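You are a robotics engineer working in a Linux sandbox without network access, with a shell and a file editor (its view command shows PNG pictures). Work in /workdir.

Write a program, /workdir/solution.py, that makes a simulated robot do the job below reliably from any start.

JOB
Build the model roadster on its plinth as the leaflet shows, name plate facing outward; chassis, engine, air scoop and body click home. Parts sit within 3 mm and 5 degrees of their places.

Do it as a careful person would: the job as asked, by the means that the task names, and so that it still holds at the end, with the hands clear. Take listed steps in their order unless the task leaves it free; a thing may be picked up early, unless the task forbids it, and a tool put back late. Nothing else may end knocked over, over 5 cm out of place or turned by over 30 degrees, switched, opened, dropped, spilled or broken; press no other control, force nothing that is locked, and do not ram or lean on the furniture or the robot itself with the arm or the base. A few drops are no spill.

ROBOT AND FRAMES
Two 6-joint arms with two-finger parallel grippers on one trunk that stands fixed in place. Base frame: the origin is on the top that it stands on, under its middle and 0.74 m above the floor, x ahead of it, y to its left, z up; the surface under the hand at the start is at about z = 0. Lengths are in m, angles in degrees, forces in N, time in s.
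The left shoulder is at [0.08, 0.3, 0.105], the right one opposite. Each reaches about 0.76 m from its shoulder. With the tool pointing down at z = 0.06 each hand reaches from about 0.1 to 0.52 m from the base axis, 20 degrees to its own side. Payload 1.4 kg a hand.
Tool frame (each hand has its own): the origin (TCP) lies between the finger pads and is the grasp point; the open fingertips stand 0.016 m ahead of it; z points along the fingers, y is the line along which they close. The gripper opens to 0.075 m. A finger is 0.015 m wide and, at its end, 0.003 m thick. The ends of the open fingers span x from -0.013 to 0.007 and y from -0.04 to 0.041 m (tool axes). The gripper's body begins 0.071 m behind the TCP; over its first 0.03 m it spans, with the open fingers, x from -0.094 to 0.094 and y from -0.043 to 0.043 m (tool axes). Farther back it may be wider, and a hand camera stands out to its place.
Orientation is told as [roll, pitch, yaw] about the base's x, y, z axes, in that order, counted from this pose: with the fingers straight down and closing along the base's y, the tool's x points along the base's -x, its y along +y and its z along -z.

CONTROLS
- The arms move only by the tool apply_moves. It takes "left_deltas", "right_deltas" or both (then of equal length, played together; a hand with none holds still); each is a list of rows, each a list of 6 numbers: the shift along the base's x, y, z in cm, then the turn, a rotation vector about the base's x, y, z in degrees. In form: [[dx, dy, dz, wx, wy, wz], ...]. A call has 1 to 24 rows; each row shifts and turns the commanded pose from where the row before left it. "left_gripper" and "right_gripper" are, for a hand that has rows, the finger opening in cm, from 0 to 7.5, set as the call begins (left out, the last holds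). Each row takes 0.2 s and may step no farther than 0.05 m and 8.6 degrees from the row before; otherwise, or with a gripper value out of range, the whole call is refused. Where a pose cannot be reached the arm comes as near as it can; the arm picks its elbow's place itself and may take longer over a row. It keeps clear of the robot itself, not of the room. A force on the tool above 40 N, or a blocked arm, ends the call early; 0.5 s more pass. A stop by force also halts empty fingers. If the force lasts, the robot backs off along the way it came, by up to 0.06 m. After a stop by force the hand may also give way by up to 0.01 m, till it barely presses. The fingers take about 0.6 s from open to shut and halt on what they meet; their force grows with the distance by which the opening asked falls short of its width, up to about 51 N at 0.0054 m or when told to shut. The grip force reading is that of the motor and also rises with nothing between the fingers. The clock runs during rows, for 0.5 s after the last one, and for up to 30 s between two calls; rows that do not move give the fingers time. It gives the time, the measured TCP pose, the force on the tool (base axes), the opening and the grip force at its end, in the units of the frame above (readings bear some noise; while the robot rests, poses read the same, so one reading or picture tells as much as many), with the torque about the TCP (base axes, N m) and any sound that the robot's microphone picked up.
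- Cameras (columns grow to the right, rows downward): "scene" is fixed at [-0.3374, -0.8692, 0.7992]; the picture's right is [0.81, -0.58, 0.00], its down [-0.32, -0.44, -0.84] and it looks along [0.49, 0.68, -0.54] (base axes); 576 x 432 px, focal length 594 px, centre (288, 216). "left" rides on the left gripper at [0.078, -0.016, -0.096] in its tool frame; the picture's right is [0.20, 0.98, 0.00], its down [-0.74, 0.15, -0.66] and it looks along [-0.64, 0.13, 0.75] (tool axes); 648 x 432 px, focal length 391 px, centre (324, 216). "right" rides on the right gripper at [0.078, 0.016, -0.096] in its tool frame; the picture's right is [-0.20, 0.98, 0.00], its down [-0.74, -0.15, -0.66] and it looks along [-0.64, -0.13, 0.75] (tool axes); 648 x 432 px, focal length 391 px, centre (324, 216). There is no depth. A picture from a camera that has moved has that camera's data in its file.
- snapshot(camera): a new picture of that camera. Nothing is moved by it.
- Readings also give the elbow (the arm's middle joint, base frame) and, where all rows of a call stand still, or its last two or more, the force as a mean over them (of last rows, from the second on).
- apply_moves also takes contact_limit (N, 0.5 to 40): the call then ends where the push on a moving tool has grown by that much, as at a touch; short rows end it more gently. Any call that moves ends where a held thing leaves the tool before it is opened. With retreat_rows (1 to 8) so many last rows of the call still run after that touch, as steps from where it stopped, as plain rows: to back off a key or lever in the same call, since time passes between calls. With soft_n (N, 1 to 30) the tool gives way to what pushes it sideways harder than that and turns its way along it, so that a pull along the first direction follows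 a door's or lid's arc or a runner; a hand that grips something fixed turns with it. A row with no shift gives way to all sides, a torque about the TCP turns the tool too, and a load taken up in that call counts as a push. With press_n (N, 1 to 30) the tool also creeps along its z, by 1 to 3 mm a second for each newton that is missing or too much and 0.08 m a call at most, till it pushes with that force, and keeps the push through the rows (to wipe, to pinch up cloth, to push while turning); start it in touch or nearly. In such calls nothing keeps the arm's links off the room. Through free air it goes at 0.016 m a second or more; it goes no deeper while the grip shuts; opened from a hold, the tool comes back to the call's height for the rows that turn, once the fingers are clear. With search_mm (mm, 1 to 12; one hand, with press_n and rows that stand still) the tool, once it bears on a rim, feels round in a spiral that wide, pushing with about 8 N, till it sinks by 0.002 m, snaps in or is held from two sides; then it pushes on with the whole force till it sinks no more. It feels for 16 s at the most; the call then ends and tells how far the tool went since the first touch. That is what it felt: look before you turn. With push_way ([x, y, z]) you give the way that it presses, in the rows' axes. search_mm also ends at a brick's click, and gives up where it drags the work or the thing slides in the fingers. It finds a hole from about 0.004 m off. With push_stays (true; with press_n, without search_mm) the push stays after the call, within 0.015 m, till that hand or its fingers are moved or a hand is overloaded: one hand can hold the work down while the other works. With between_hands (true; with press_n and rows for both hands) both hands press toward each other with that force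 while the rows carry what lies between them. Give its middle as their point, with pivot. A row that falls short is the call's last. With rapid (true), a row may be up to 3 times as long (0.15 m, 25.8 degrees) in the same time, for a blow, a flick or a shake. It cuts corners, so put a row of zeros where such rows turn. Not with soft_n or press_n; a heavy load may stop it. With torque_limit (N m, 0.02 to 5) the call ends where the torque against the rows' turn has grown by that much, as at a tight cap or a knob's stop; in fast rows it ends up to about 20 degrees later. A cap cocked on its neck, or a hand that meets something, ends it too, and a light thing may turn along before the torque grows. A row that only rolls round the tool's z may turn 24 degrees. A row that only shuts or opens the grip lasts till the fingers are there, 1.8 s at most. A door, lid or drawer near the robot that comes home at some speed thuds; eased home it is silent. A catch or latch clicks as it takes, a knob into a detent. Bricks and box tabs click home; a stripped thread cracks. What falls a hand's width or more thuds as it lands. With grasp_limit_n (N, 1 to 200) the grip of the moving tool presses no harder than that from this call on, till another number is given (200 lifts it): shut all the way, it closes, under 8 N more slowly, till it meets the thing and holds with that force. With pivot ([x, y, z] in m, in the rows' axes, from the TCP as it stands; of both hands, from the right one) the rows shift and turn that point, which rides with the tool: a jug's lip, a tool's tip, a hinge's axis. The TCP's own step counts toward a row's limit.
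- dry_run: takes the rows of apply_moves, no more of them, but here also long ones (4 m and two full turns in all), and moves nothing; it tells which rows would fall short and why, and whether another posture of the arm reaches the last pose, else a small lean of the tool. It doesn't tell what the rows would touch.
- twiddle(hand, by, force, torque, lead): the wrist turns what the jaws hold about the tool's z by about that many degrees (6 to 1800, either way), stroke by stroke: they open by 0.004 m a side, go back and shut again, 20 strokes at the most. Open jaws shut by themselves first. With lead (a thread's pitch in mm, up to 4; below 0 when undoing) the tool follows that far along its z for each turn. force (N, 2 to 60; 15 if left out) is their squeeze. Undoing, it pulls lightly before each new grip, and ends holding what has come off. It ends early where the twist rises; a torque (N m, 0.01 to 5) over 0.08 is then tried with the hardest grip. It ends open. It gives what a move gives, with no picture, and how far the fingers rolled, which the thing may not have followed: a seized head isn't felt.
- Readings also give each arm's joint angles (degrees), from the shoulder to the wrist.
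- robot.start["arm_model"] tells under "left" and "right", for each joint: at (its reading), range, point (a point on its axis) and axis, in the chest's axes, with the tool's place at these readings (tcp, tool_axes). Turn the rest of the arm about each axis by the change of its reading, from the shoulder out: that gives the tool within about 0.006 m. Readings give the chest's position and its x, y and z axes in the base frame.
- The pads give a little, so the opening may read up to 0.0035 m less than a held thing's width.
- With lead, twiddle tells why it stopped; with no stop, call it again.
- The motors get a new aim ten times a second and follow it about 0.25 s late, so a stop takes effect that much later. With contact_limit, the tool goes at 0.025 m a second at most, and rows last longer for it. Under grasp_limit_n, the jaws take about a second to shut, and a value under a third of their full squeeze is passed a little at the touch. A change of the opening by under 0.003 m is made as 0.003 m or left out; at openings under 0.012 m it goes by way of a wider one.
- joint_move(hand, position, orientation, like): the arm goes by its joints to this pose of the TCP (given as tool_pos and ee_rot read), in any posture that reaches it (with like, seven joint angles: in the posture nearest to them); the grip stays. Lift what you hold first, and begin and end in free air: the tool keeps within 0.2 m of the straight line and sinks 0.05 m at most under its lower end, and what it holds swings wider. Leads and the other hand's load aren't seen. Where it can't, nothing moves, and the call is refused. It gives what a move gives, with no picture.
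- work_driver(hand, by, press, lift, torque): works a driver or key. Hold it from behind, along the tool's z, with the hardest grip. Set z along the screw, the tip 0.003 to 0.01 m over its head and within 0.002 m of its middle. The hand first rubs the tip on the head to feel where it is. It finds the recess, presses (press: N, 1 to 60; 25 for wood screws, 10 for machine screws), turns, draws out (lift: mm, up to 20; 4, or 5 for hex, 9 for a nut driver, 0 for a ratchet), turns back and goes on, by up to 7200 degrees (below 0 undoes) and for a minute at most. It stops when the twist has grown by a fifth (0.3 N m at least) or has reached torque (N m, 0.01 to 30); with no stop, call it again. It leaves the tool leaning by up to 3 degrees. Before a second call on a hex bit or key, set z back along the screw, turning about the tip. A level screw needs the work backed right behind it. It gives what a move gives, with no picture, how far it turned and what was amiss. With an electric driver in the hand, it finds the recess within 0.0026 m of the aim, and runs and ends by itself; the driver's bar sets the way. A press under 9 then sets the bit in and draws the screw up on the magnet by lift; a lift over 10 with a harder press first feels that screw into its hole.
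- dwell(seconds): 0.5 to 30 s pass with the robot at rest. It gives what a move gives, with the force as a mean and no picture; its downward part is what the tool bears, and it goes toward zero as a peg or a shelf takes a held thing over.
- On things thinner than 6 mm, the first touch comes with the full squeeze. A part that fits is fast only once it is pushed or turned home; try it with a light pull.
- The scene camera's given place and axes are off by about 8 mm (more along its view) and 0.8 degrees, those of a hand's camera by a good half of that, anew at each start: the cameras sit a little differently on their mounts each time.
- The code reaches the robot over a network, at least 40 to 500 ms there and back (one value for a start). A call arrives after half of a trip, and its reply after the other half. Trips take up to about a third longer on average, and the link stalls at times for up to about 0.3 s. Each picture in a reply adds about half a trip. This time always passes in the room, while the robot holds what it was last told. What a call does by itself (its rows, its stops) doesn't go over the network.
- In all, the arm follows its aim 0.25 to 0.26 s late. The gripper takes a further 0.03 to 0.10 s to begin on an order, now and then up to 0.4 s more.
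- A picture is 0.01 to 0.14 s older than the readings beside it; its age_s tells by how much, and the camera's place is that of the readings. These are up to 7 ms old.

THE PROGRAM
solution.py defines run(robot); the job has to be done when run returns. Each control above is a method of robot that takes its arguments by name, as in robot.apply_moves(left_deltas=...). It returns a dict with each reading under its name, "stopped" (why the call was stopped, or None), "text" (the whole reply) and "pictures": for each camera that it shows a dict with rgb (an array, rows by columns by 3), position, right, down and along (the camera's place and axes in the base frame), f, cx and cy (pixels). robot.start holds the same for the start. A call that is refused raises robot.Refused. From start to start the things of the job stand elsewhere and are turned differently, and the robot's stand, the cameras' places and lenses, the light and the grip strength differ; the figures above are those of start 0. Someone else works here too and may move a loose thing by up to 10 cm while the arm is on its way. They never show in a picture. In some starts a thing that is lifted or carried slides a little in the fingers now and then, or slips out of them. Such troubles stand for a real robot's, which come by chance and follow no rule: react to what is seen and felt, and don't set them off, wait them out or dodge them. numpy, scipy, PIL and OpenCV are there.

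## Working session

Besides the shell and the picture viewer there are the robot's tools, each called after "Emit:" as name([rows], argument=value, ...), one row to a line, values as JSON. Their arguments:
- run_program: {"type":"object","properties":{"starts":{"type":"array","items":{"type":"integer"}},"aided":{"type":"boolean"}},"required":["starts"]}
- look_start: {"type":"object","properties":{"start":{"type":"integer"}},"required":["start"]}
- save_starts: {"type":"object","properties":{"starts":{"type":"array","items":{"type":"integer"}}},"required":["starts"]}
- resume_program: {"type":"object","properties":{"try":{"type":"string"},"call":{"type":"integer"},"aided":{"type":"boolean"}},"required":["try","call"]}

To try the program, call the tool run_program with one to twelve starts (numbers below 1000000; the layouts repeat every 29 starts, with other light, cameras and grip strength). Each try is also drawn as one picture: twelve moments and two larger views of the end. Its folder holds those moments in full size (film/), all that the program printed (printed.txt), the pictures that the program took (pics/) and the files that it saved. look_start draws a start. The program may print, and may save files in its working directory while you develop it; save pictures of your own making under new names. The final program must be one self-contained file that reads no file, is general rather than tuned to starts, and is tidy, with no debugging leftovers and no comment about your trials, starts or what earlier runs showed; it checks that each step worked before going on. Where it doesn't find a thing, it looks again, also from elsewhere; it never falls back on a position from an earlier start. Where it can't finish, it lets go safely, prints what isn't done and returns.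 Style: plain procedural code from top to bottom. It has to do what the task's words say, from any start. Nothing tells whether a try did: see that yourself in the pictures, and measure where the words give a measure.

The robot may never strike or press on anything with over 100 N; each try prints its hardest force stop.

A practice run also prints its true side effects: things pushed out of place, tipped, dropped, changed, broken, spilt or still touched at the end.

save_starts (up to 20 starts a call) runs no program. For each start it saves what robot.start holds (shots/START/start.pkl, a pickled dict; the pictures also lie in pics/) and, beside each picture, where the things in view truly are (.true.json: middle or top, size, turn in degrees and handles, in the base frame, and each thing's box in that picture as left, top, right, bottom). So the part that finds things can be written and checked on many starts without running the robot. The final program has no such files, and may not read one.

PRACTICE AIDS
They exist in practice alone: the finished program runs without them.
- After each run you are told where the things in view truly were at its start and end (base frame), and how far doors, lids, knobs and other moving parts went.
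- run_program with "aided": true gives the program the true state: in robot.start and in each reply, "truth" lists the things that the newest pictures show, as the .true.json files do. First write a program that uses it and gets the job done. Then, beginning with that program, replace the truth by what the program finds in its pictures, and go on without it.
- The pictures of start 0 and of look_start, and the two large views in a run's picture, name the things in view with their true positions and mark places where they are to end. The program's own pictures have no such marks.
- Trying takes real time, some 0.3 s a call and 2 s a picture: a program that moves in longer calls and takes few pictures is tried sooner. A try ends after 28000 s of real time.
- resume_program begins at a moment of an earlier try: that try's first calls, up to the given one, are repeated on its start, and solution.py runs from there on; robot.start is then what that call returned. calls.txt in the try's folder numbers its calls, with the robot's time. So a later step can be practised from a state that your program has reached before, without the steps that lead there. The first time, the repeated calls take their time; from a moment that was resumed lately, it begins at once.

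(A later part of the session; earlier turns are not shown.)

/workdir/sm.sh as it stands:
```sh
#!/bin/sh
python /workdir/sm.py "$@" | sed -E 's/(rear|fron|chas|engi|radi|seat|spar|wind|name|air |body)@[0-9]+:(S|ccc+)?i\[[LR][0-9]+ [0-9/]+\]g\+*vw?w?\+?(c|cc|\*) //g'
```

Emit:
run_program(starts=[93,95,101,88,91,99,102,104,105,112,87,89])

```text
start 93: the program ran to its end; ended at 1500 s after 671 calls; force stops 0; side effects: none; picture: runs/029_start93/film.png
truly, at the start (base frame, m): model plinth middle [0.371, 0.062, 0.019], turned 16.0 degrees; thin-tyred axle middle [0.387, 0.407, 0.022], turned -1.0 degrees; fat-tyred axle middle [0.384, 0.283, 0.025], turned -1.0 degrees; model radiator middle [0.391, 0.199, 0.015], turned -85.0 degrees; bucket seat middle [0.415, -0.079, 0.022], turned 98.0 degrees; bucket seat middle [0.409, -0.19, 0.022], turned 25.0 degrees; spare wheel middle [0.387, -0.26, 0.015], turned -85.0 degrees; model windscreen middle [0.45, -0.134, 0.02], turned -175.0 degrees; name plate middle [0.459, -0.239, 0.019], turned -85.0 degrees; model chassis middle [0.28, 0.288, 0.019], turned 118.0 degrees; model engine middle [0.489, 0.399, 0.017], turned -173.0 degrees; air scoop middle [0.486, 0.244, 0.014], turned 137.0 degrees; roadster body middle [0.289, -0.141, 0.023], turned -143.0 degrees; chassis parts board middle [0.38, 0.343, 0.005], turned -91.0 degrees; coach parts board middle [0.377, -0.195, 0.008], turned -85.0 degrees; roadster leaflet middle [0.613, 0.047, 0.133], turned -90.0 degrees
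truly, at the end (base frame, m): model plinth middle [0.372, 0.07, 0.019], turned 18.0 degrees; thin-tyred axle middle [0.433, 0.098, 0.03], turned 18.0 degrees; fat-tyred axle middle [0.315, 0.061, 0.033], turned -161.0 degrees; model radiator middle [0.447, 0.103, 0.057], turned 18.0 degrees; bucket seat middle [0.338, 0.079, 0.063], turned 18.0 degrees; bucket seat middle [0.345, 0.057, 0.063], turned 18.0 degrees; spare wheel middle [0.31, 0.058, 0.073], turned 98.0 degrees; model windscreen middle [0.375, 0.079, 0.073], turned -162.0 degrees; name plate middle [0.39, 0.015, 0.027], turned 18.0 degrees; model chassis middle [0.373, 0.079, 0.041], turned 18.0 degrees; model engine middle [0.419, 0.093, 0.053], turned 18.0 degrees; air scoop middle [0.417, 0.093, 0.067], turned 19.0 degrees; roadster body middle [0.341, 0.068, 0.059], turned 18.0 degrees; flannel middle [0.322, 0.596, 0.014], its own corners [[0.442, 0.65, 0.001], [0.378, 0.567, 0.001], [0.243, 0.523, 0.002], [0.252, 0.68, 0.001]], 39% lying open; chassis parts board middle [0.38, 0.343, 0.005], turned -91.0 degrees; orange t-shirt middle [0.115, -0.666, 0.026], its own corners (two of the hem, then the upper outer ends) [[0.026, -0.619, 0.002], [0.143, -0.737, 0.002], [0.162, -0.715, 0.016], [0.093, -0.592, 0.001]], the middle of its top edge [0.223, -0.73, 0.008], 20% lying open
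The roadster is built.

start 95: the program ran to its end; ended at 1745 s after 730 calls; force stops 0; side effects: none; picture: runs/029_start95/film.png
truly, at the start (base frame, m): model plinth middle [0.39, 0.079, 0.019], turned -176.0 degrees; thin-tyred axle middle [0.386, 0.404, 0.022], turned 0.0 degrees; fat-tyred axle middle [0.409, 0.245, 0.023], turned 175.0 degrees; model radiator middle [0.496, 0.191, 0.015], turned 156.0 degrees; bucket seat middle [0.396, -0.192, 0.022], turned -39.0 degrees; spare wheel middle [0.377, -0.266, 0.015], turned -85.0 degrees; model windscreen middle [0.44, -0.14, 0.02], turned -175.0 degrees; name plate middle [0.449, -0.245, 0.019], turned -85.0 degrees; model chassis middle [0.263, 0.329, 0.018], turned -36.0 degrees; air scoop middle [0.431, 0.427, 0.014], turned 28.0 degrees; roadster body middle [0.296, -0.283, 0.023], turned 84.0 degrees; chassis parts board middle [0.38, 0.34, 0.005], turned -90.0 degrees; coach parts board middle [0.367, -0.201, 0.008], turned -85.0 degrees; roadster leaflet middle [0.62, 0.07, 0.133], turned -90.0 degrees; flannel middle [0.326, 0.6, 0.016], its own corners [[0.442, 0.65, 0.001], [0.378, 0.567, 0.001], [0.248, 0.531, 0.001], [0.252, 0.681, 0.001]], 33% lying open
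truly, at the end (base frame, m): model plinth middle [0.39, 0.08, 0.019], turned -176.0 degrees; thin-tyred axle middle [0.324, 0.067, 0.03], turned 4.0 degrees; fat-tyred axle middle [0.447, 0.077, 0.033], turned -176.0 degrees; model radiator middle [0.309, 0.066, 0.057], turned -176.0 degrees; bucket seat middle [0.418, 0.085, 0.063], turned -176.0 degrees; bucket seat middle [0.42, 0.063, 0.063], turned -176.0 degrees; spare wheel middle [0.453, 0.077, 0.073], turned -18.0 degrees; model windscreen middle [0.385, 0.072, 0.073], turned -176.0 degrees; name plate middle [0.386, 0.138, 0.027], turned -176.0 degrees; model chassis middle [0.386, 0.072, 0.041], turned -176.0 degrees; model engine middle [0.339, 0.068, 0.053], turned -177.0 degrees; air scoop middle [0.34, 0.068, 0.067], turned -176.0 degrees; roadster body middle [0.42, 0.074, 0.059], turned -176.0 degrees; flannel middle [0.326, 0.6, 0.016], its own corners [[0.442, 0.65, 0.001], [0.378, 0.567, 0.001], [0.248, 0.531, 0.001], [0.252, 0.681, 0.001]], 33% lying open; chassis parts board middle [0.38, 0.34, 0.005], turned -90.0 degrees; orange t-shirt middle [0.115, -0.666, 0.026], its own corners (two of the hem, then the upper outer ends) [[0.026, -0.619, 0.002], [0.143, -0.737, 0.002], [0.162, -0.715, 0.016], [0.093, -0.592, 0.001]], the middle of its top edge [0.223, -0.73, 0.008], 20% lying open
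The roadster is built.

start 101: the program ran to its end; ended at 1725 s after 745 calls; force stops 0; side effects: none; picture: runs/029_start101/film.png
truly, at the start (base frame, m): model plinth middle [0.335, 0.12, 0.019], turned -175.0 degrees; thin-tyred axle middle [0.336, 0.404, 0.022], turned 0.0 degrees; fat-tyred axle middle [0.334, 0.28, 0.025], turned 0.0 degrees; model radiator middle [0.38, 0.322, 0.021], turned -168.0 degrees; bucket seat middle [0.375, -0.222, 0.022], turned 6.0 degrees; spare wheel middle [0.337, -0.265, 0.015], turned -86.0 degrees; model windscreen middle [0.401, -0.141, 0.02], turned -176.0 degrees; name plate middle [0.409, -0.245, 0.019], turned -86.0 degrees; model chassis middle [0.236, 0.365, 0.019], turned -100.0 degrees; model engine middle [0.408, 0.414, 0.017], turned -90.0 degrees; air scoop middle [0.417, 0.322, 0.014], turned -137.0 degrees; roadster body middle [0.23, -0.124, 0.023], turned 120.0 degrees; chassis parts board middle [0.33, 0.34, 0.005], turned -90.0 degrees; coach parts board middle [0.327, -0.201, 0.008], turned -86.0 degrees; roadster leaflet middle [0.569, 0.073, 0.133], turned -90.0 degrees; flannel middle [0.276, 0.6, 0.016], its own corners [[0.392, 0.65, 0.001], [0.328, 0.567, 0.001], [0.198, 0.531, 0.001], [0.202, 0.681, 0.001]], 33% lying open
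truly, at the end (base frame, m): model plinth middle [0.335, 0.12, 0.019], turned -175.0 degrees; thin-tyred axle middle [0.271, 0.106, 0.03], turned -175.0 degrees; fat-tyred axle middle [0.394, 0.119, 0.033], turned -175.0 degrees; model radiator middle [0.255, 0.106, 0.057], turned -173.0 degrees; bucket seat middle [0.366, 0.104, 0.063], turned -175.0 degrees; bucket seat middle [0.364, 0.127, 0.063], turned -175.0 degrees; spare wheel middle [0.399, 0.118, 0.073], turned -8.0 degrees; model windscreen middle [0.331, 0.112, 0.073], turned -174.0 degrees; name plate middle [0.33, 0.179, 0.027], turned -175.0 degrees; model chassis middle [0.332, 0.113, 0.041], turned -175.0 degrees; model engine middle [0.285, 0.108, 0.053], turned -174.0 degrees; air scoop middle [0.286, 0.109, 0.067], turned -174.0 degrees; roadster body middle [0.366, 0.116, 0.059], turned -175.0 degrees; flannel middle [0.272, 0.596, 0.014], its own corners [[0.392, 0.65, 0.001], [0.328, 0.567, 0.001], [0.193, 0.524, 0.002], [0.201, 0.679, 0.001]], 39% lying open; chassis parts board middle [0.33, 0.34, 0.005], turned -90.0 degrees; orange t-shirt middle [0.065, -0.666, 0.026], its own corners (two of the hem, then the upper outer ends) [[-0.024, -0.619, 0.002], [0.093, -0.737, 0.002], [0.112, -0.715, 0.016], [0.043, -0.592, 0.001]], the middle of its top edge [0.173, -0.73, 0.008], 20% lying open
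The roadster is built.

start 88: the program ran to its end; ended at 1730 s after 870 calls; force stops 0; side effects: none; picture: runs/029_start88/film.png
truly, at the start (base frame, m): model plinth middle [0.222, 0.106, 0.019], turned -88.0 degrees; thin-tyred axle middle [0.246, 0.438, 0.022], turned -2.0 degrees; fat-tyred axle middle [0.241, 0.314, 0.025], turned -2.0 degrees; model radiator middle [0.337, 0.308, 0.021], turned 160.0 degrees; bucket seat middle [0.247, -0.047, 0.022], turned -79.0 degrees; bucket seat middle [0.373, -0.18, 0.014], turned 153.0 degrees; model windscreen middle [0.313, -0.086, 0.02], turned -180.0 degrees; name plate middle [0.314, -0.191, 0.019], turned -90.0 degrees; model chassis middle [0.148, 0.432, 0.019], turned -90.0 degrees; model engine middle [0.319, 0.445, 0.017], turned -92.0 degrees; air scoop middle [0.335, 0.366, 0.014], turned 57.0 degrees; roadster body middle [0.13, -0.133, 0.023], turned 28.0 degrees; chassis parts board middle [0.238, 0.375, 0.005], turned -92.0 degrees; roadster leaflet middle [0.475, 0.122, 0.133], turned -90.0 degrees; coach parts board middle [0.235, -0.141, 0.008], turned -90.0 degrees; flannel middle [0.176, 0.65, 0.016], its own corners [[0.292, 0.7, 0.001], [0.228, 0.617, 0.001], [0.098, 0.581, 0.001], [0.102, 0.731, 0.001]], 33% lying open
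truly, at the end (base frame, m): model plinth middle [0.221, 0.106, 0.019], turned -88.0 degrees; thin-tyred axle middle [0.23, 0.04, 0.03], turned -88.0 degrees; fat-tyred axle middle [0.229, 0.164, 0.033], turned 92.0 degrees; model radiator middle [0.231, 0.025, 0.057], turned -88.0 degrees; bucket seat middle [0.239, 0.137, 0.063], turned -89.0 degrees; bucket seat middle [0.216, 0.136, 0.063], turned -90.0 degrees; spare wheel middle [0.226, 0.17, 0.073], turned -120.0 degrees; model windscreen middle [0.229, 0.101, 0.073], turned -89.0 degrees; name plate middle [0.162, 0.104, 0.027], turned -88.0 degrees; model chassis middle [0.229, 0.102, 0.041], turned -88.0 degrees; model engine middle [0.23, 0.055, 0.053], turned -88.0 degrees; air scoop middle [0.23, 0.056, 0.067], turned -88.0 degrees; roadster body middle [0.227, 0.136, 0.059], turned -88.0 degrees; chassis parts board middle [0.238, 0.375, 0.005], turned -92.0 degrees; flannel middle [0.176, 0.65, 0.016], its own corners [[0.292, 0.7, 0.001], [0.228, 0.617, 0.001], [0.098, 0.581, 0.001], [0.102, 0.731, 0.001]], 33% lying open; coach parts board middle [0.24, -0.139, 0.008], turned -89.0 degrees
The roadster is built.

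start 91: the program ran to its end; ended at 1615 s after 750 calls; force stops 0; side effects: none; picture: runs/029_start91/film.png
truly, at the start (base frame, m): model plinth middle [0.338, 0.054, 0.019], turned -169.0 degrees; thin-tyred axle middle [0.386, 0.404, 0.022], turned 0.0 degrees; fat-tyred axle middle [0.384, 0.28, 0.025], turned 0.0 degrees; model radiator middle [0.305, 0.204, 0.009], turned 90.0 degrees; bucket seat middle [0.409, -0.184, 0.022], turned -11.0 degrees; spare wheel middle [0.38, -0.277, 0.015], turned -83.0 degrees; model windscreen middle [0.437, -0.149, 0.02], turned -173.0 degrees; name plate middle [0.45, -0.254, 0.019], turned -83.0 degrees; model chassis middle [0.268, 0.369, 0.018], turned 71.0 degrees; model engine middle [0.45, 0.248, 0.017], turned 114.0 degrees; air scoop middle [0.453, 0.361, 0.014], turned 14.0 degrees; roadster body middle [0.267, -0.236, 0.023], turned -107.0 degrees; chassis parts board middle [0.38, 0.34, 0.005], turned -90.0 degrees; coach parts board middle [0.367, -0.213, 0.008], turned -83.0 degrees; roadster leaflet middle [0.619, 0.082, 0.133], turned -90.0 degrees; flannel middle [0.326, 0.6, 0.016], its own corners [[0.442, 0.65, 0.001], [0.378, 0.567, 0.001], [0.248, 0.531, 0.001], [0.252, 0.681, 0.001]], 33% lying open
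truly, at the end (base frame, m): model plinth middle [0.337, 0.055, 0.019], turned -169.0 degrees; thin-tyred axle middle [0.274, 0.034, 0.03], turned 12.0 degrees; fat-tyred axle middle [0.395, 0.06, 0.033], turned 11.0 degrees; bucket seat middle [0.37, 0.042, 0.063], turned -170.0 degrees; bucket seat middle [0.366, 0.065, 0.063], turned -168.0 degrees; spare wheel middle [0.401, 0.059, 0.073], turned -100.0 degrees; model windscreen middle [0.334, 0.046, 0.073], turned -168.0 degrees; name plate middle [0.325, 0.112, 0.027], turned -169.0 degrees; model chassis middle [0.335, 0.047, 0.041], turned -169.0 degrees; model engine middle [0.288, 0.037, 0.053], turned -169.0 degrees; air scoop middle [0.29, 0.038, 0.067], turned -168.0 degrees; roadster body middle [0.368, 0.053, 0.059], turned -169.0 degrees; flannel middle [0.326, 0.6, 0.016], its own corners [[0.442, 0.65, 0.001], [0.378, 0.567, 0.001], [0.248, 0.531, 0.001], [0.252, 0.681, 0.001]], 33% lying open; chassis parts board middle [0.38, 0.34, 0.005], turned -90.0 degrees; orange t-shirt middle [0.115, -0.666, 0.026], its own corners (two of the hem, then the upper outer ends) [[0.026, -0.619, 0.002], [0.143, -0.737, 0.002], [0.162, -0.715, 0.016], [0.093, -0.592, 0.001]], the middle of its top edge [0.223, -0.73, 0.008], 20% lying open; coach parts board middle [0.367, -0.213, 0.008], turned -83.0 degrees
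The roadster is built.

start 99: the program ran to its end; ended at 1217 s after 621 calls; force stops 0; side effects: none; picture: runs/029_start99/film.png
truly, at the start (base frame, m): model plinth middle [0.316, 0.032, 0.019], turned 174.0 degrees; thin-tyred axle middle [0.341, 0.353, 0.022], turned -2.0 degrees; fat-tyred axle middle [0.335, 0.229, 0.025], turned -2.0 degrees; model radiator middle [0.249, 0.19, 0.021], turned -137.0 degrees; bucket seat middle [0.335, -0.161, 0.022], turned -90.0 degrees; bucket seat middle [0.423, -0.133, 0.022], turned -178.0 degrees; spare wheel middle [0.335, -0.305, 0.015], turned -90.0 degrees; model windscreen middle [0.408, -0.185, 0.02], turned 180.0 degrees; name plate middle [0.408, -0.29, 0.019], turned -90.0 degrees; model chassis middle [0.259, 0.33, 0.019], turned 71.0 degrees; model engine middle [0.401, 0.331, 0.017], turned -125.0 degrees; air scoop middle [0.46, 0.251, 0.007], turned 87.0 degrees; roadster body middle [0.246, -0.242, 0.023], turned 167.0 degrees; chassis parts board middle [0.333, 0.29, 0.005], turned -92.0 degrees; coach parts board middle [0.33, -0.24, 0.008], turned -90.0 degrees; flannel middle [0.276, 0.55, 0.016], its own corners [[0.392, 0.6, 0.001], [0.328, 0.517, 0.001], [0.198, 0.481, 0.001], [0.202, 0.631, 0.001]], 33% lying open
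truly, at the end (base frame, m): model plinth middle [0.316, 0.032, 0.019], turned 174.0 degrees; thin-tyred axle middle [0.251, 0.032, 0.03], turned -6.0 degrees; fat-tyred axle middle [0.372, 0.018, 0.033], turned 174.0 degrees; model radiator middle [0.234, 0.033, 0.057], turned 174.0 degrees; bucket seat middle [0.346, 0.033, 0.063], turned 174.0 degrees; bucket seat middle [0.344, 0.01, 0.063], turned 175.0 degrees; spare wheel middle [0.378, 0.018, 0.073], turned -92.0 degrees; model windscreen middle [0.31, 0.025, 0.073], turned -6.0 degrees; name plate middle [0.323, 0.09, 0.027], turned 174.0 degrees; model chassis middle [0.311, 0.025, 0.041], turned 174.0 degrees; model engine middle [0.264, 0.03, 0.053], turned 175.0 degrees; air scoop middle [0.266, 0.03, 0.067], turned 174.0 degrees; roadster body middle [0.345, 0.022, 0.059], turned 174.0 degrees; flannel middle [0.276, 0.549, 0.015], its own corners [[0.392, 0.6, 0.001], [0.328, 0.517, 0.001], [0.196, 0.469, 0.003], [0.2, 0.627, 0.001]], 34% lying open; chassis parts board middle [0.334, 0.289, 0.005], turned -92.0 degrees; coach parts board middle [0.33, -0.24, 0.008], turned -90.0 degrees
The roadster is built.

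start 102: the program ran to its end; ended at 1413 s after 592 calls; force stops 0; side effects: none; picture: runs/029_start102/film.png
truly, at the start (base frame, m): model plinth middle [0.32, 0.064, 0.019], turned 166.0 degrees; thin-tyred axle middle [0.376, 0.415, 0.022], turned -12.0 degrees; fat-tyred axle middle [0.402, 0.294, 0.025], turned -12.0 degrees; model radiator middle [0.491, 0.324, 0.015], turned 169.0 degrees; bucket seat middle [0.38, -0.094, 0.022], turned 78.0 degrees; bucket seat middle [0.316, -0.25, 0.022], turned -72.0 degrees; spare wheel middle [0.398, -0.255, 0.015], turned -83.0 degrees; model windscreen middle [0.457, -0.127, 0.02], turned -173.0 degrees; name plate middle [0.469, -0.231, 0.019], turned -83.0 degrees; model chassis middle [0.293, 0.398, 0.019], turned 93.0 degrees; model engine middle [0.485, 0.392, 0.016], turned -52.0 degrees; air scoop middle [0.437, 0.336, 0.014], turned -99.0 degrees; roadster body middle [0.314, -0.132, 0.023], turned -87.0 degrees; chassis parts board middle [0.357, 0.353, 0.005], turned -102.0 degrees; coach parts board middle [0.386, -0.191, 0.008], turned -83.0 degrees; roadster leaflet middle [0.62, 0.07, 0.133], turned -90.0 degrees
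truly, at the end (base frame, m): model plinth middle [0.32, 0.064, 0.019], turned 166.0 degrees; thin-tyred axle middle [0.254, 0.072, 0.03], turned 166.0 degrees; fat-tyred axle middle [0.375, 0.042, 0.033], turned 166.0 degrees; model radiator middle [0.24, 0.076, 0.057], turned 166.0 degrees; bucket seat middle [0.344, 0.038, 0.063], turned 166.0 degrees; bucket seat middle [0.35, 0.06, 0.063], turned 165.0 degrees; spare wheel middle [0.379, 0.041, 0.073], turned -158.0 degrees; model windscreen middle [0.313, 0.058, 0.073], turned 166.0 degrees; name plate middle [0.335, 0.12, 0.027], turned 166.0 degrees; model chassis middle [0.314, 0.057, 0.041], turned 166.0 degrees; model engine middle [0.268, 0.069, 0.053], turned 165.0 degrees; air scoop middle [0.27, 0.068, 0.067], turned 166.0 degrees; roadster body middle [0.347, 0.049, 0.059], turned 166.0 degrees; flannel middle [0.326, 0.6, 0.016], its own corners [[0.442, 0.65, 0.001], [0.378, 0.567, 0.001], [0.247, 0.531, 0.001], [0.252, 0.681, 0.001]], 33% lying open; chassis parts board middle [0.357, 0.353, 0.005], turned -102.0 degrees; orange t-shirt middle [0.115, -0.666, 0.026], its own corners (two of the hem, then the upper outer ends) [[0.026, -0.619, 0.002], [0.143, -0.737, 0.002], [0.162, -0.715, 0.016], [0.093, -0.592, 0.001]], the middle of its top edge [0.223, -0.73, 0.008], 20% lying open
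The roadster is built.

start 104: the program ran to its end; ended at 1845 s after 928 calls; force stops 0; side effects: none; picture: runs/029_start104/film.png
truly, at the start (base frame, m): model plinth middle [0.223, 0.097, 0.019], turned 171.0 degrees; thin-tyred axle middle [0.297, 0.414, 0.022], turned 98.0 degrees; fat-tyred axle middle [0.284, 0.28, 0.025], turned 0.0 degrees; model radiator middle [0.354, 0.227, 0.021], turned 157.0 degrees; bucket seat middle [0.332, -0.055, 0.016], turned -120.0 degrees; spare wheel middle [0.286, -0.259, 0.015], turned -91.0 degrees; name plate middle [0.359, -0.245, 0.019], turned -91.0 degrees; model chassis middle [0.21, 0.336, 0.019], turned -90.0 degrees; model engine middle [0.374, 0.356, 0.017], turned 19.0 degrees; air scoop middle [0.408, 0.295, 0.007], turned -119.0 degrees; roadster body middle [0.17, -0.085, 0.022], turned 157.0 degrees; chassis parts board middle [0.28, 0.34, 0.005], turned -90.0 degrees; coach parts board middle [0.282, -0.194, 0.008], turned -91.0 degrees; roadster leaflet middle [0.517, 0.058, 0.133], turned -91.0 degrees; flannel middle [0.226, 0.6, 0.016], its own corners [[0.342, 0.65, 0.001], [0.278, 0.567, 0.001], [0.148, 0.531, 0.001], [0.152, 0.681, 0.001]], 33% lying open
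truly, at the end (base frame, m): model plinth middle [0.222, 0.097, 0.019], turned 171.0 degrees; thin-tyred axle middle [0.157, 0.101, 0.03], turned -9.0 degrees; fat-tyred axle middle [0.278, 0.08, 0.033], turned 171.0 degrees; model radiator middle [0.141, 0.102, 0.057], turned 171.0 degrees; bucket seat middle [0.249, 0.073, 0.063], turned 170.0 degrees; bucket seat middle [0.252, 0.096, 0.063], turned 171.0 degrees; spare wheel middle [0.283, 0.079, 0.073], turned 88.0 degrees; model windscreen middle [0.216, 0.09, 0.073], turned 171.0 degrees; name plate middle [0.231, 0.154, 0.027], turned 171.0 degrees; model chassis middle [0.217, 0.09, 0.041], turned 171.0 degrees; model engine middle [0.17, 0.097, 0.053], turned 170.0 degrees; air scoop middle [0.172, 0.097, 0.067], turned 171.0 degrees; roadster body middle [0.251, 0.085, 0.059], turned 171.0 degrees; flannel middle [0.226, 0.6, 0.016], its own corners [[0.342, 0.65, 0.001], [0.278, 0.567, 0.001], [0.148, 0.531, 0.001], [0.152, 0.681, 0.001]], 33% lying open; chassis parts board middle [0.281, 0.341, 0.005], turned -90.0 degrees; coach parts board middle [0.279, -0.194, 0.008], turned -92.0 degrees
The roadster is built.

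start 105: the program ran to its end; ended at 2347 s after 1121 calls; force stops 1, the hardest at 40 N; side effects: none; picture: runs/029_start105/film.png
truly, at the start (base frame, m): model plinth middle [0.364, 0.084, 0.019], turned -164.0 degrees; thin-tyred axle middle [0.386, 0.404, 0.022], turned 0.0 degrees; fat-tyred axle middle [0.384, 0.28, 0.025], turned 0.0 degrees; model radiator middle [0.511, 0.263, 0.006], turned 12.0 degrees; bucket seat middle [0.473, -0.234, 0.022], turned 18.0 degrees; spare wheel middle [0.377, -0.276, 0.015], turned -78.0 degrees; model windscreen middle [0.424, -0.143, 0.02], turned -168.0 degrees; name plate middle [0.445, -0.246, 0.019], turned -78.0 degrees; model chassis middle [0.31, 0.336, 0.019], turned -90.0 degrees; air scoop middle [0.262, 0.378, 0.008], turned 86.0 degrees; roadster body middle [0.291, -0.236, 0.023], turned -83.0 degrees; chassis parts board middle [0.38, 0.34, 0.005], turned -90.0 degrees; coach parts board middle [0.359, -0.213, 0.008], turned -78.0 degrees; flannel middle [0.326, 0.6, 0.016], its own corners [[0.442, 0.65, 0.001], [0.378, 0.567, 0.001], [0.248, 0.531, 0.001], [0.252, 0.681, 0.001]], 33% lying open; roadster leaflet middle [0.616, 0.039, 0.133], turned -89.0 degrees
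truly, at the end (base frame, m): model plinth middle [0.364, 0.084, 0.019], turned -164.0 degrees; fat-tyred axle middle [0.421, 0.092, 0.033], turned 16.0 degrees; model windscreen middle [0.424, -0.144, 0.02], turned -168.0 degrees; name plate middle [0.446, -0.246, 0.019], turned -78.0 degrees; model chassis middle [0.362, 0.076, 0.041], turned -164.0 degrees; coach parts board middle [0.36, -0.214, 0.008], turned -78.0 degrees; flannel middle [0.326, 0.6, 0.016], its own corners [[0.442, 0.65, 0.001], [0.378, 0.567, 0.001], [0.248, 0.531, 0.001], [0.252, 0.681, 0.001]], 33% lying open; chassis parts board middle [0.407, 0.342, 0.005], turned -87.0 degrees; roadster leaflet middle [0.62, 0.038, 0.133], turned -90.0 degrees

start 112: the program ran to its end; ended at 1158 s after 590 calls; force stops 0; side effects: none; picture: runs/029_start112/film.png
truly, at the start (base frame, m): model plinth middle [0.349, -0.031, 0.019], turned 13.0 degrees; thin-tyred axle middle [0.386, 0.304, 0.022], turned 0.0 degrees; fat-tyred axle middle [0.384, 0.18, 0.025], turned 0.0 degrees; model radiator middle [0.479, 0.201, 0.021], turned -82.0 degrees; bucket seat middle [0.384, -0.171, 0.022], turned 95.0 degrees; bucket seat middle [0.331, -0.401, 0.019], turned -99.0 degrees; spare wheel middle [0.381, -0.346, 0.015], turned -91.0 degrees; model windscreen middle [0.457, -0.228, 0.02], turned 179.0 degrees; name plate middle [0.454, -0.333, 0.019], turned -91.0 degrees; model chassis middle [0.26, 0.262, 0.018], turned -121.0 degrees; model engine middle [0.473, 0.293, 0.017], turned -46.0 degrees; air scoop middle [0.502, 0.147, 0.007], turned -71.0 degrees; roadster body middle [0.284, -0.302, 0.023], turned 17.0 degrees; coach parts board middle [0.377, -0.281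, 0.008], turned -91.0 degrees; chassis parts board middle [0.38, 0.24, 0.005], turned -90.0 degrees; flannel middle [0.326, 0.5, 0.016], its own corners [[0.442, 0.55, 0.001], [0.378, 0.467, 0.001], [0.248, 0.431, 0.001], [0.252, 0.581, 0.001]], 33% lying open
truly, at the end (base frame, m): model plinth middle [0.349, -0.031, 0.019], turned 13.0 degrees; thin-tyred axle middle [0.412, -0.009, 0.03], turned 13.0 degrees; fat-tyred axle middle [0.291, -0.037, 0.033], turned 13.0 degrees; model radiator middle [0.426, -0.005, 0.057], turned 13.0 degrees; bucket seat middle [0.316, -0.019, 0.063], turned 13.0 degrees; bucket seat middle [0.321, -0.042, 0.063], turned 14.0 degrees; spare wheel middle [0.286, -0.038, 0.073], turned 27.0 degrees; model windscreen middle [0.352, -0.022, 0.073], turned -167.0 degrees; name plate middle [0.362, -0.088, 0.027], turned 13.0 degrees; model chassis middle [0.351, -0.023, 0.041], turned 13.0 degrees; model engine middle [0.397, -0.012, 0.053], turned 13.0 degrees; air scoop middle [0.396, -0.012, 0.067], turned 14.0 degrees; roadster body middle [0.318, -0.031, 0.059], turned 13.0 degrees; flannel middle [0.326, 0.5, 0.016], its own corners [[0.442, 0.55, 0.001], [0.378, 0.467, 0.001], [0.248, 0.431, 0.001], [0.252, 0.581, 0.001]], 33% lying open; coach parts board middle [0.375, -0.28, 0.008], turned -92.0 degrees; chassis parts board middle [0.38, 0.24, 0.005], turned -90.0 degrees
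The roadster is built.

start 87: the program ran to its end; ended at 1426 s after 649 calls; force stops 0; side effects: none; picture: runs/029_start87/film.png
truly, at the start (base frame, m): model plinth middle [0.239, 0.018, 0.019], turned -114.0 degrees; thin-tyred axle middle [0.39, 0.371, 0.022], turned 114.0 degrees; fat-tyred axle middle [0.258, 0.206, 0.025], turned -101.0 degrees; model radiator middle [0.402, 0.144, 0.015], turned -93.0 degrees; bucket seat middle [0.39, 0.035, 0.016], turned -85.0 degrees; bucket seat middle [0.353, -0.25, 0.022], turned 96.0 degrees; spare wheel middle [0.317, -0.322, 0.015], turned -86.0 degrees; model windscreen middle [0.382, -0.197, 0.02], turned -176.0 degrees; name plate middle [0.388, -0.302, 0.019], turned -86.0 degrees; model chassis middle [0.226, 0.349, 0.019], turned 58.0 degrees; model engine middle [0.422, 0.233, 0.017], turned 173.0 degrees; air scoop middle [0.381, 0.289, 0.014], turned -132.0 degrees; roadster body middle [0.224, -0.238, 0.023], turned -169.0 degrees; chassis parts board middle [0.33, 0.29, 0.005], turned -90.0 degrees; coach parts board middle [0.308, -0.257, 0.008], turned -86.0 degrees; flannel middle [0.276, 0.55, 0.016], its own corners [[0.392, 0.6, 0.001], [0.328, 0.517, 0.001], [0.198, 0.481, 0.001], [0.202, 0.631, 0.001]], 33% lying open
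truly, at the end (base frame, m): model plinth middle [0.239, 0.018, 0.019], turned -114.0 degrees; thin-tyred axle middle [0.218, -0.045, 0.03], turned 66.0 degrees; fat-tyred axle middle [0.27, 0.067, 0.033], turned -114.0 degrees; model radiator middle [0.213, -0.059, 0.057], turned -115.0 degrees; bucket seat middle [0.269, 0.037, 0.063], turned -115.0 degrees; bucket seat middle [0.248, 0.047, 0.063], turned -114.0 degrees; spare wheel middle [0.272, 0.072, 0.073], turned -99.0 degrees; model windscreen middle [0.244, 0.01, 0.073], turned 66.0 degrees; name plate middle [0.186, 0.042, 0.027], turned -114.0 degrees; model chassis middle [0.244, 0.011, 0.041], turned -114.0 degrees; model engine middle [0.225, -0.032, 0.053], turned -115.0 degrees; air scoop middle [0.225, -0.031, 0.067], turned -115.0 degrees; roadster body middle [0.258, 0.042, 0.059], turned -114.0 degrees; flannel middle [0.276, 0.55, 0.016], its own corners [[0.392, 0.6, 0.001], [0.328, 0.517, 0.001], [0.198, 0.481, 0.001], [0.202, 0.631, 0.001]], 33% lying open; chassis parts board middle [0.33, 0.29, 0.005], turned -90.0 degrees; coach parts board middle [0.305, -0.256, 0.008], turned -87.0 degrees
The roadster is built.

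start 89: the program ran to its end; ended at 1509 s after 698 calls; force stops 0; side effects: none; picture: runs/029_start89/film.png
truly, at the start (base frame, m): model plinth middle [0.253, 0.077, 0.019], turned 24.0 degrees; thin-tyred axle middle [0.336, 0.404, 0.022], turned 0.0 degrees; fat-tyred axle middle [0.383, 0.259, 0.025], turned -176.0 degrees; model radiator middle [0.448, 0.213, 0.015], turned -179.0 degrees; bucket seat middle [0.235, -0.055, 0.014], turned -47.0 degrees; bucket seat middle [0.31, -0.143, 0.022], turned -41.0 degrees; spare wheel middle [0.297, -0.249, 0.015], turned -80.0 degrees; model windscreen middle [0.347, -0.117, 0.02], turned -170.0 degrees; name plate middle [0.366, -0.221, 0.019], turned -80.0 degrees; model chassis middle [0.222, 0.337, 0.019], turned -69.0 degrees; model engine middle [0.425, 0.427, 0.017], turned 158.0 degrees; air scoop middle [0.388, 0.357, 0.014], turned 42.0 degrees; roadster body middle [0.229, -0.244, 0.023], turned -86.0 degrees; chassis parts board middle [0.33, 0.34, 0.005], turned -90.0 degrees; coach parts board middle [0.281, -0.186, 0.008], turned -80.0 degrees; roadster leaflet middle [0.569, 0.088, 0.133], turned -91.0 degrees
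truly, at the end (base frame, m): model plinth middle [0.253, 0.077, 0.019], turned 24.0 degrees; thin-tyred axle middle [0.311, 0.11, 0.03], turned 24.0 degrees; fat-tyred axle middle [0.197, 0.061, 0.033], turned 24.0 degrees; model radiator middle [0.324, 0.116, 0.057], turned 24.0 degrees; bucket seat middle [0.218, 0.082, 0.063], turned 24.0 degrees; bucket seat middle [0.227, 0.061, 0.063], turned 23.0 degrees; spare wheel middle [0.192, 0.059, 0.073], turned 37.0 degrees; model windscreen middle [0.254, 0.086, 0.073], turned -156.0 degrees; name plate middle [0.277, 0.023, 0.027], turned 24.0 degrees; model chassis middle [0.253, 0.085, 0.041], turned 24.0 degrees; model engine middle [0.297, 0.104, 0.053], turned 24.0 degrees; air scoop middle [0.295, 0.104, 0.067], turned 23.0 degrees; roadster body middle [0.222, 0.072, 0.059], turned 24.0 degrees; flannel middle [0.276, 0.6, 0.016], its own corners [[0.392, 0.65, 0.001], [0.328, 0.567, 0.001], [0.198, 0.531, 0.001], [0.202, 0.681, 0.001]], 33% lying open; chassis parts board middle [0.332, 0.341, 0.005], turned -91.0 degrees; orange t-shirt middle [0.065, -0.666, 0.026], its own corners (two of the hem, then the upper outer ends) [[-0.024, -0.619, 0.002], [0.093, -0.737, 0.002], [0.112, -0.715, 0.016], [0.043, -0.592, 0.001]], the middle of its top edge [0.173, -0.73, 0.008], 20% lying open
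The roadster is built.
```

```bash
cd /workdir; cp -r src dev/src_029; ./sm.sh 029; grep -v "down\|hover\|refit\|load" runs/029_start105/log.txt | cut -c1-230 | sed -n 8,100p
```

```text
029_start101 rear@83:Si[L6 0/14]gvccc fron@162:i[L6 0/0]gvwccci[L6 0/0]gvc radi@291:ii[L30 7/7]gvwwcc seat@399:i[R~7 7/7]gi[L7 7/8]gvwc seat@518:iSi[R~7 0/0]gi[L7 22/22]gvc cccccccccc END 744c 182p 378s
029_start102 chas@151:i[L50 0/0]gv*w seat@301:i[R7 14/14]gvwwwc seat@377:i[R~7 0/0]gi[L7 7/7]gvc ccccccc END 591c 140p 286s
029_start104 chas@167:i[L50 0/0]gv*w air @531:i[L~22 14/15]i[L~15 0/0]gi[L22 30/60]gvww+vw+v+vw+v+v+vw+v{451 'the left forearm leant on something, up to 5 N'] None}{454 'the left forearm leant on something, up to 6 N'] None}Si[L14 0/0]gv* seat@720:i[R~20 37/37]gi[R~20 0/0]gi[R~20 52/37]gi[R7 14/15]gvwwc name@908:i[R~4 0/0]g{867 'stopped in row 16 (right hand): the held thing left the}i[R54 15/14]gvwc ccccccc END 927c 197p 606s
029_start105 radi@389:ii[L~30 1/0]gii[L30 37/52]gii[L~30 0/0]gi[L30 37/52]gii[L30 37/52]gii[L30 44/44]gvw+c air @469:i[L~22 3/0]gi[L14 7/7]gv{462 'heard: snap', 'stopped in row 4 (left hand): the force }r seat@612:i[R~20 0/0]gi[L7 22/22]gvww+cc body@1074:ccci[R58 22/22]gSccci[R58 22/22]gScccci[R58 22/22]gSccci[R58 22/22]gScccci[R58 22/22]gSccci[R58 22/22]gv* CAPPED END 1120c 281p 542s
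029_start112 air @316:i[L~22 5/7]i[L~22 13/15]gi[R22 30/60]gvw* ccccccc END 589c 146p 275s
029_start87 air @330:iSi[L22 7/7]gvr+vr*r seat@422:i[R7 7/7]gvwwwc ccccccc END 648c 154p 357s
029_start88 rear@98:Si[L6 0/0]gvccci chas@212:i[L~50 0/0]gi[L50 7/7]gvw* seat@564:i[R~20 0/0]gi[R~10 14/15]gi[R~20 52/37]gi[R~7 0/0]gi[L7 22/21]gvwc body@719:ccci[L58 0/0]ccci[L58 14/15]gSccci[L58 14/14]gv* wind@811:i[L4 8/7]g++vwww+c ccccccc END 869c 195p 682s
029_start89 rear@112:Si[L6 4/0]gvccci[L6 0/0]gvc seat@430:i[L~20 0/0]gi[L~20 52/37]gi[L7 0/0]gvcc cccccc END 697c 156p 404s
029_start91 radi@327:iSi[R~30 44/45]gi[R30 7/7]gvc air @393:ii[L22 7/7]gvrr+v* seat@465:i[R~7 0/0]gi[L7 37/52]gvwc seat@528:i[R~7 0/0]gi[R7 22/22]gvcc ccccccccc END 749c 176p 384s
029_start93 body@447:ccci[R~58 7/7]gccci[L58 7/7]gvw* wind@651:cccccccccc<OFF windscreen>i[L4 16/8]g++v+c cccccccc END 670c 168p 346s
029_start95 chas@207:i[L~50 3/0]g{134 'stopped in row 5 (left hand): the held thing left the t}i[L~50 3/0]gi[L50 7/7]gv* air @317:ii[L22 7/7]gv* seat@416:i[R~7 0/0]gi[R~7 0/0]gi[L7 14/14]gvwc seat@482:i[L7 14/14]gvwww+vw+cc body@576:ccci[R~58 0/0]gccccci[L58 7/7]gvw* ccccccc END 729c 173p 382s
029_start99 engi@230:i[L36 0/0]gvrr+vrr+vww* air @336:i[L~15 0/0]gi[R22 30/59]gv* seat@379:i[R7 14/14]gvwwwc cccccc END 620c 140p 302s
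[78 68s] inspect front axle #10 [374. 406.  23.] yaw -180 up [0.02, -0.0, 1.0] [(1.23, 0), (1.18, 0), (0.74, 4), (0.0, 15)] 2.7
[78 68s] PLAN front axle left final width 6 tilt 0 0
[87 69s]   gripped 4.6 of 6.0 [ 0.5 -0.2  0.8 -0.   0.2 -0. ]
[108 73s]   check #18 [0.7, 0.69, 0.58, 0.62, 0.7, 0.7] [ 0.  -0.9 -1.6 -0.6 -0.2  0.6]
[108 73s] DONE front axle
[119 78s] inspect chassis #19 [301. 339.  19.] yaw -90 up [0.0, -0.0, 1.0] [(1.62, 0), (0.92, 179), (0.72, 179), (0.72, 179)] 2.9
[119 79s] PLAN chassis left final width 50 tilt 0 0
[128 80s]   gripped 49.4 of 49.8 [ 0.5  0.2  0.8 -0.3  0.1  0.1]
[143 84s]    !! ['heard: snap'] None
[150 84s] DONE chassis
[156 89s] inspect engine #26 [486. 408.  18.] yaw -162 up [0.25, -0.08, 0.97] [(1.33, 0), (1.25, 179), (0.79, 13), (0.7, 179)] 2.6
[156 89s] PLAN engine left final width 36 tilt 9 22
[164 90s]   gripped 33.2 of 35.6 [ 0.5  0.3  1.  -0.2  0.3  0. ]
[180 94s]    !! ['heard: snap'] None
[187 94s] DONE engine
[195 101s] inspect radiator #33 [502. 265.   6.] yaw 27 up [1.0, 0.01, -0.04] [(0.42, 0), (0.29, 178), (0.21, 178), (0.15, 179)] 2.9
[202 111s] inspect radiator #34 [502. 266.   8.] yaw 173 up [1.0, 0.01, 0.02] [(0.48, 0), (0.3, 179), (0.29, 179), (0.26, 178)] 4.8
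[202 134s] PLAN radiator left ('lay-by', (array([298., 318.,  12.]), 'yaw', 56, 'up', [1.0, 0.0, 0.0])) width 30 tilt 1 0
[209 134s]   gripped 28.9 of 30.0 [-0.1 -0.   1.1 -0.2 -0.   0.2]
[233 141s] inspect radiator #38 [295. 316.  11.] yaw 123 up [1.0, -0.0, 0.0] [(1.47, 0), (1.39, 179), (1.21, 91), (1.2, 88)] 3.2
[239 146s] inspect radiator #39 [296. 317.  11.] yaw 39 up [1.0, 0.0, 0.0] [(1.46, 0), (1.41, 179), (1.26, 89), (1.24, 89)] 5.2
[239 149s] PLAN radiator left final width 30 tilt 37 52
[250 149s]   gripped 0.0 of 30.0 [-1.8 -1.3  0.3 -0.  -0.6  0.2]
[264 155s] inspect radiator #41 [320. 342.  11.] yaw 118 up [1.0, -0.0, -0.0] [(1.52, 0), (1.47, 179), (0.97, 77), (0.73, 92)] 3.2
[268 160s] inspect radiator #42 [320. 342.  11.] yaw 142 up [1.0, -0.0, -0.0] [(1.73, 0), (1.6, 179), (1.33, 89), (1.28, 89)] 5.1
[268 191s] PLAN radiator left ('lay-by', (array([322., 339.,  12.]), 'yaw', 73, 'up', [1.0, 0.0, 0.0])) width 30 tilt 0 0
[275 192s]   gripped 29.2 of 30.0 [ 0.4  0.4  1.  -0.1 -0.  -0. ]
[293 196s] inspect radiator #46 [318. 339.  13.] yaw -15 up [1.0, 0.0, 0.0] [(1.62, 0), (1.49, 179), (1.19, 0), (1.13, 92)] 3.1
[293 199s] PLAN radiator left final width 30 tilt 37 52
[303 200s]   gripped 0.0 of 30.0 [-1.5 -0.8  0.7  0.1 -0.4  0.1]
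[317 204s] inspect radiator #48 [325. 356.  11.] yaw 136 up [1.0, -0.0, 0.0] [(1.42, 0), (1.35, 179), (1.24, 0), (1.2, 179)] 3.3
[321 208s] inspect radiator #49 [327. 358.  13.] yaw 43 up [1.0, 0.0, 0.0] [(1.5, 0), (1.4, 179), (1.25, 0), (1.19, 92)] 5.1
[321 212s] PLAN radiator left final width 30 tilt 37 52
[331 212s]   gripped 0.0 of 30.0 [-2.3 -2.1  0.7  0.4 -0.4  0.1]
[345 216s] inspect radiator #51 [344. 376.   9.] yaw 41 up [0.98, -0.01, 0.18] [(1.16, 0), (1.16, 179), (1.14, 178), (1.09, 160)] 3.0
[350 221s] inspect radiator #52 [345. 376.  13.] yaw -28 up [1.0, 0.01, 0.01] [(1.71, 0), (1.57, 179), (1.32, 89), (1.32, 90)] 5.2
[350 223s] PLAN radiator left final width 30 tilt 44 44
[359 224s]   gripped 28.6 of 30.0 [ 3.1  1.5 -0.4 -0.4  0.7  0.3]
[389 233s]   check #64 [0.61, 0.59, 0.53, 0.56, 0.47, 0.59] [ 0.5 -0.5 -0.1 -0.7  0.5 -1.2]
[389 233s] DONE radiator
[401 242s] inspect air scoop #65 [253. 380.   8.] yaw 86 up [-0.0, -0.06, 1.0] [(1.1, 0), (0.99, 14), (0.44, 179), (0.29, 179)] 2.5
[401 249s] PLAN air scoop left ('lay-by', (array([227., 149.,   8.]), 'yaw', 157, 'up', [0.0, 0.0, 1.0])) width 22 tilt 3 0
[413 249s]   gripped 21.1 of 22.2 [ 0.4 -0.9 -0.2 -0.1  0.   0.1]
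[437 255s] inspect air scoop #69 [226. 149.   6.] yaw 158 up [0.0, 0.0, 1.0] [(1.25, 0), (1.01, 15), (0.56, 179), (0.47, 179)] 2.5
[437 256s] PLAN air scoop left final width 14 tilt 7 7
[444 257s]   gripped 13.2 of 13.8 [0.1 0.  0.9 0.  0.2 0. ]
[462 262s]    !! ['heard: snap', 'stopped in row 4 (left hand): the force on the tool passed its limit at 40 N (the readings are from after the stop); the commanded pose is now the measured one'] stopped in row 4 (left hand): the 
[469 262s] DONE air scoop
[478 266s] inspect seat #76 [386. -95.  23.] yaw 26 up [-0.01, -0.01, 1.0] [(1.25, 0), (0.72, 179), (0.59, 179), (0.36, 179)] 2.6
[478 268s] PLAN seat right final width 7 tilt 22 22
[490 269s]   gripped 5.9 of 7.0 [ 0.3 -0.9  0.  -0.2 -0.1 -0.2]
[519 274s]   check #88 [0.72, 0.75, 0.7, 0.65, 0.69, 0.65] [ 1.  -0.1  2.4 -1.1  0.2 -0.3]
[521 275s]   check #90 [0.71, 0.64, 0.54, 0.7, 0.69, 0.7] [ 0.6  0.  -0.  -0.2  0.2  0.7]
[521 275s] DONE seat
[528 278s] inspect seat #91 [ 466. -231.   23.] yaw 18 up [0.01, -0.01, 1.0] [(1.31, 0), (0.87, 179), (0.83, 16), (0.7, 177)] 2.4
[528 283s] PLAN seat right ('lay-by', (array([212.,  73.,  16.]), 'yaw', 124, 'up', [0.0, 0.0, 1.0])) width 20 tilt 0 0
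[540 284s]   gripped 18.6 of 19.6 [ 2.2  0.6  2.1 -0.2  0.4  0.2]
[563 291s] inspect seat #95 [213.  72.  17.] yaw 124 up [0.0, 0.0, 1.0] [(1.3, 0), (1.06, 5), (0.85, 179), (0.67, 179)] 2.8
[563 294s] PLAN seat left final width 7 tilt 22 22
[575 296s]   gripped 5.9 of 7.0 [-0.1 -0.1 -0.2  0.3  0.  -0.2]
[609 314s]   check #111 [0.59, 0.5, 0.54, 0.6, 0.59, 0.41] [ 0.5  1.9  2.1 -2.2 -1.8  0.7]
[612 316s]   check #113 [0.62, 0.48, 0.62, 0.62, 0.62, 0.49] [ 0.4  0.6 -0.2 -0.4  0.9 -0.6]
[612 316s] DONE seat
[614 318s]   check #115 [0.64, 0.5, 0.62, 0.5, 0.47, 0.55] [-0.5 -0.4 -0.1 -1.1  1.9  0.2]
[616 320s]   check #117 [0.7, 0.58, 0.7, 0.59, 0.68, 0.69] [-0.5 -0.   0.6  0.6 -0.  -2.2]
[618 322s]   check #119 [0.79, 0.76, 0.79, 0.79, 0.79, 0.79] [ 0.1  0.5 -0.   0.7  0.  -1.2]
[626 327s] inspect body #120 [ 283. -234.   23.] yaw -82 up [0.0, 0.0, 1.0] [(1.3, 0), (0.83, 179), (0.78, 179), (0.78, 179)] 2.8
[626 328s] PLAN body right final width 58 tilt 22 22
[639 329s]   gripped 57.2 of 57.6 [-0.2 -0.3 -1.3 -0.2  0.1 -0.5]
[693 363s] survey [('chass', 398, 345), ('coach', 352, -211), ('plint', 355, 87), ('leafl', 613, 43), ('body', 285, -236), ('name ', 440, -242), ('spare', 371, -273), ('winds', 417, -141)]
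[696 365s]   check #127 [0.6, 0.44, 0.59, 0.57, 0.47, 0.55] [-0.5 -0.5 -0.6 -0.6  2.8 -0.5]
[698 366s]   check #129 [0.77, 0.62, 0.76, 0.76, 0.76, 0.76] [ 0.3 -0.5  0.1 -0.5 -0.2 -0.3]
[700 368s]   check #131 [0.69, 0.55, 0.53, 0.69, 0.7, 0.69] [-0.6  0.3  1.  -0.1 -0.6  1.9]
[711 372s] inspect body #132 [ 283. -236.   23.] yaw -83 up [0.0, 0.0, 1.0] [(1.34, 0), (0.78, 179), (0.54, 179), (0.53, 179)] 2.9
[711 373s] PLAN body right final width 58 tilt 22 22
[722 374s]   gripped 57.2 of 57.6 [ 0.9  1.3 -0.3 -0.3 -0.1  0. ]
[774 399s] survey [('chass', 397, 344), ('coach', 352, -211), ('plint', 355, 86), ('leafl', 613, 43), ('body', 286, -237), ('name ', 440, -242), ('spare', 371, -273), ('winds', 417, -140)]
[777 401s]   check #137 [0.61, 0.44, 0.59, 0.6, 0.46, 0.45] [-0.7 -0.2 -0.1 -1.2  2.6 -0.6]
[779 402s]   check #139 [0.76, 0.71, 0.75, 0.76, 0.75, 0.75] [ 0.2 -0.4  0.1 -0.7 -0.7 -0.4]
[781 403s]   check #141 [0.7, 0.54, 0.53, 0.7, 0.7, 0.7] [-0.9  0.5  1.4  0.1 -0.7  2.2]
[785 406s]   check #143 [0.68, 0.56, 0.56, 0.68, 0.53, 0.54] [-0.  -0.1  0.2 -0.1 -0.2  1.5]
[793 410s] inspect body #144 [ 285. -236.   24.] yaw -83 up [0.0, 0.0, 1.0] [(1.24, 0), (0.78, 179), (0.76, 179), (0.76, 179)] 2.7
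[793 410s] PLAN body right final width 58 tilt 22 22
[806 411s]   gripped 57.2 of 57.6 [ 0.9  1.1  0.2 -0.2 -0.   0.1]
[857 437s] survey [('chass', 397, 344), ('coach', 352, -211), ('plint', 355, 86), ('leafl', 613, 43), ('body', 288, -236), ('name ', 439, -243), ('spare', 371, -273), ('winds', 418, -141)]
[860 439s]   check #149 [0.58, 0.44, 0.59, 0.58, 0.46, 0.43] [-0.6 -0.3 -0.4 -1.5  2.1 -0.6]
[862 440s]   check #151 [0.76, 0.63, 0.73, 0.76, 0.73, 0.75] [ 0.2 -0.4  0.2 -0.7 -0.5 -0.3]
[864 441s]   check #153 [0.69, 0.54, 0.54, 0.69, 0.69, 0.53] [-0.5  0.3  1.  -0.  -0.7  1.6]
[875 447s] inspect body #154 [ 288. -237.   24.] yaw -83 up [-0.0, 0.0, 1.0] [(1.35, 0), (0.74, 177), (0.57, 179), (0.56, 179)] 2.9
[875 448s] PLAN body right final width 58 tilt 22 22
[885 449s]   gripped 57.2 of 57.6 [-0.3  0.8 -0.2 -0.4 -0.2 -0.2]
[936 473s] survey [('chass', 397, 344), ('coach', 352, -211), ('plint', 355, 86), ('leafl', 613, 43), ('body', 287, -238), ('name ', 440, -242), ('spare', 372, -273), ('winds', 417, -140)]
[939 474s]   check #161 [0.6, 0.41, 0.58, 0.6, 0.47, 0.55] [-0.1 -0.6 -0.9 -1.3  1.5 -0.6]
```

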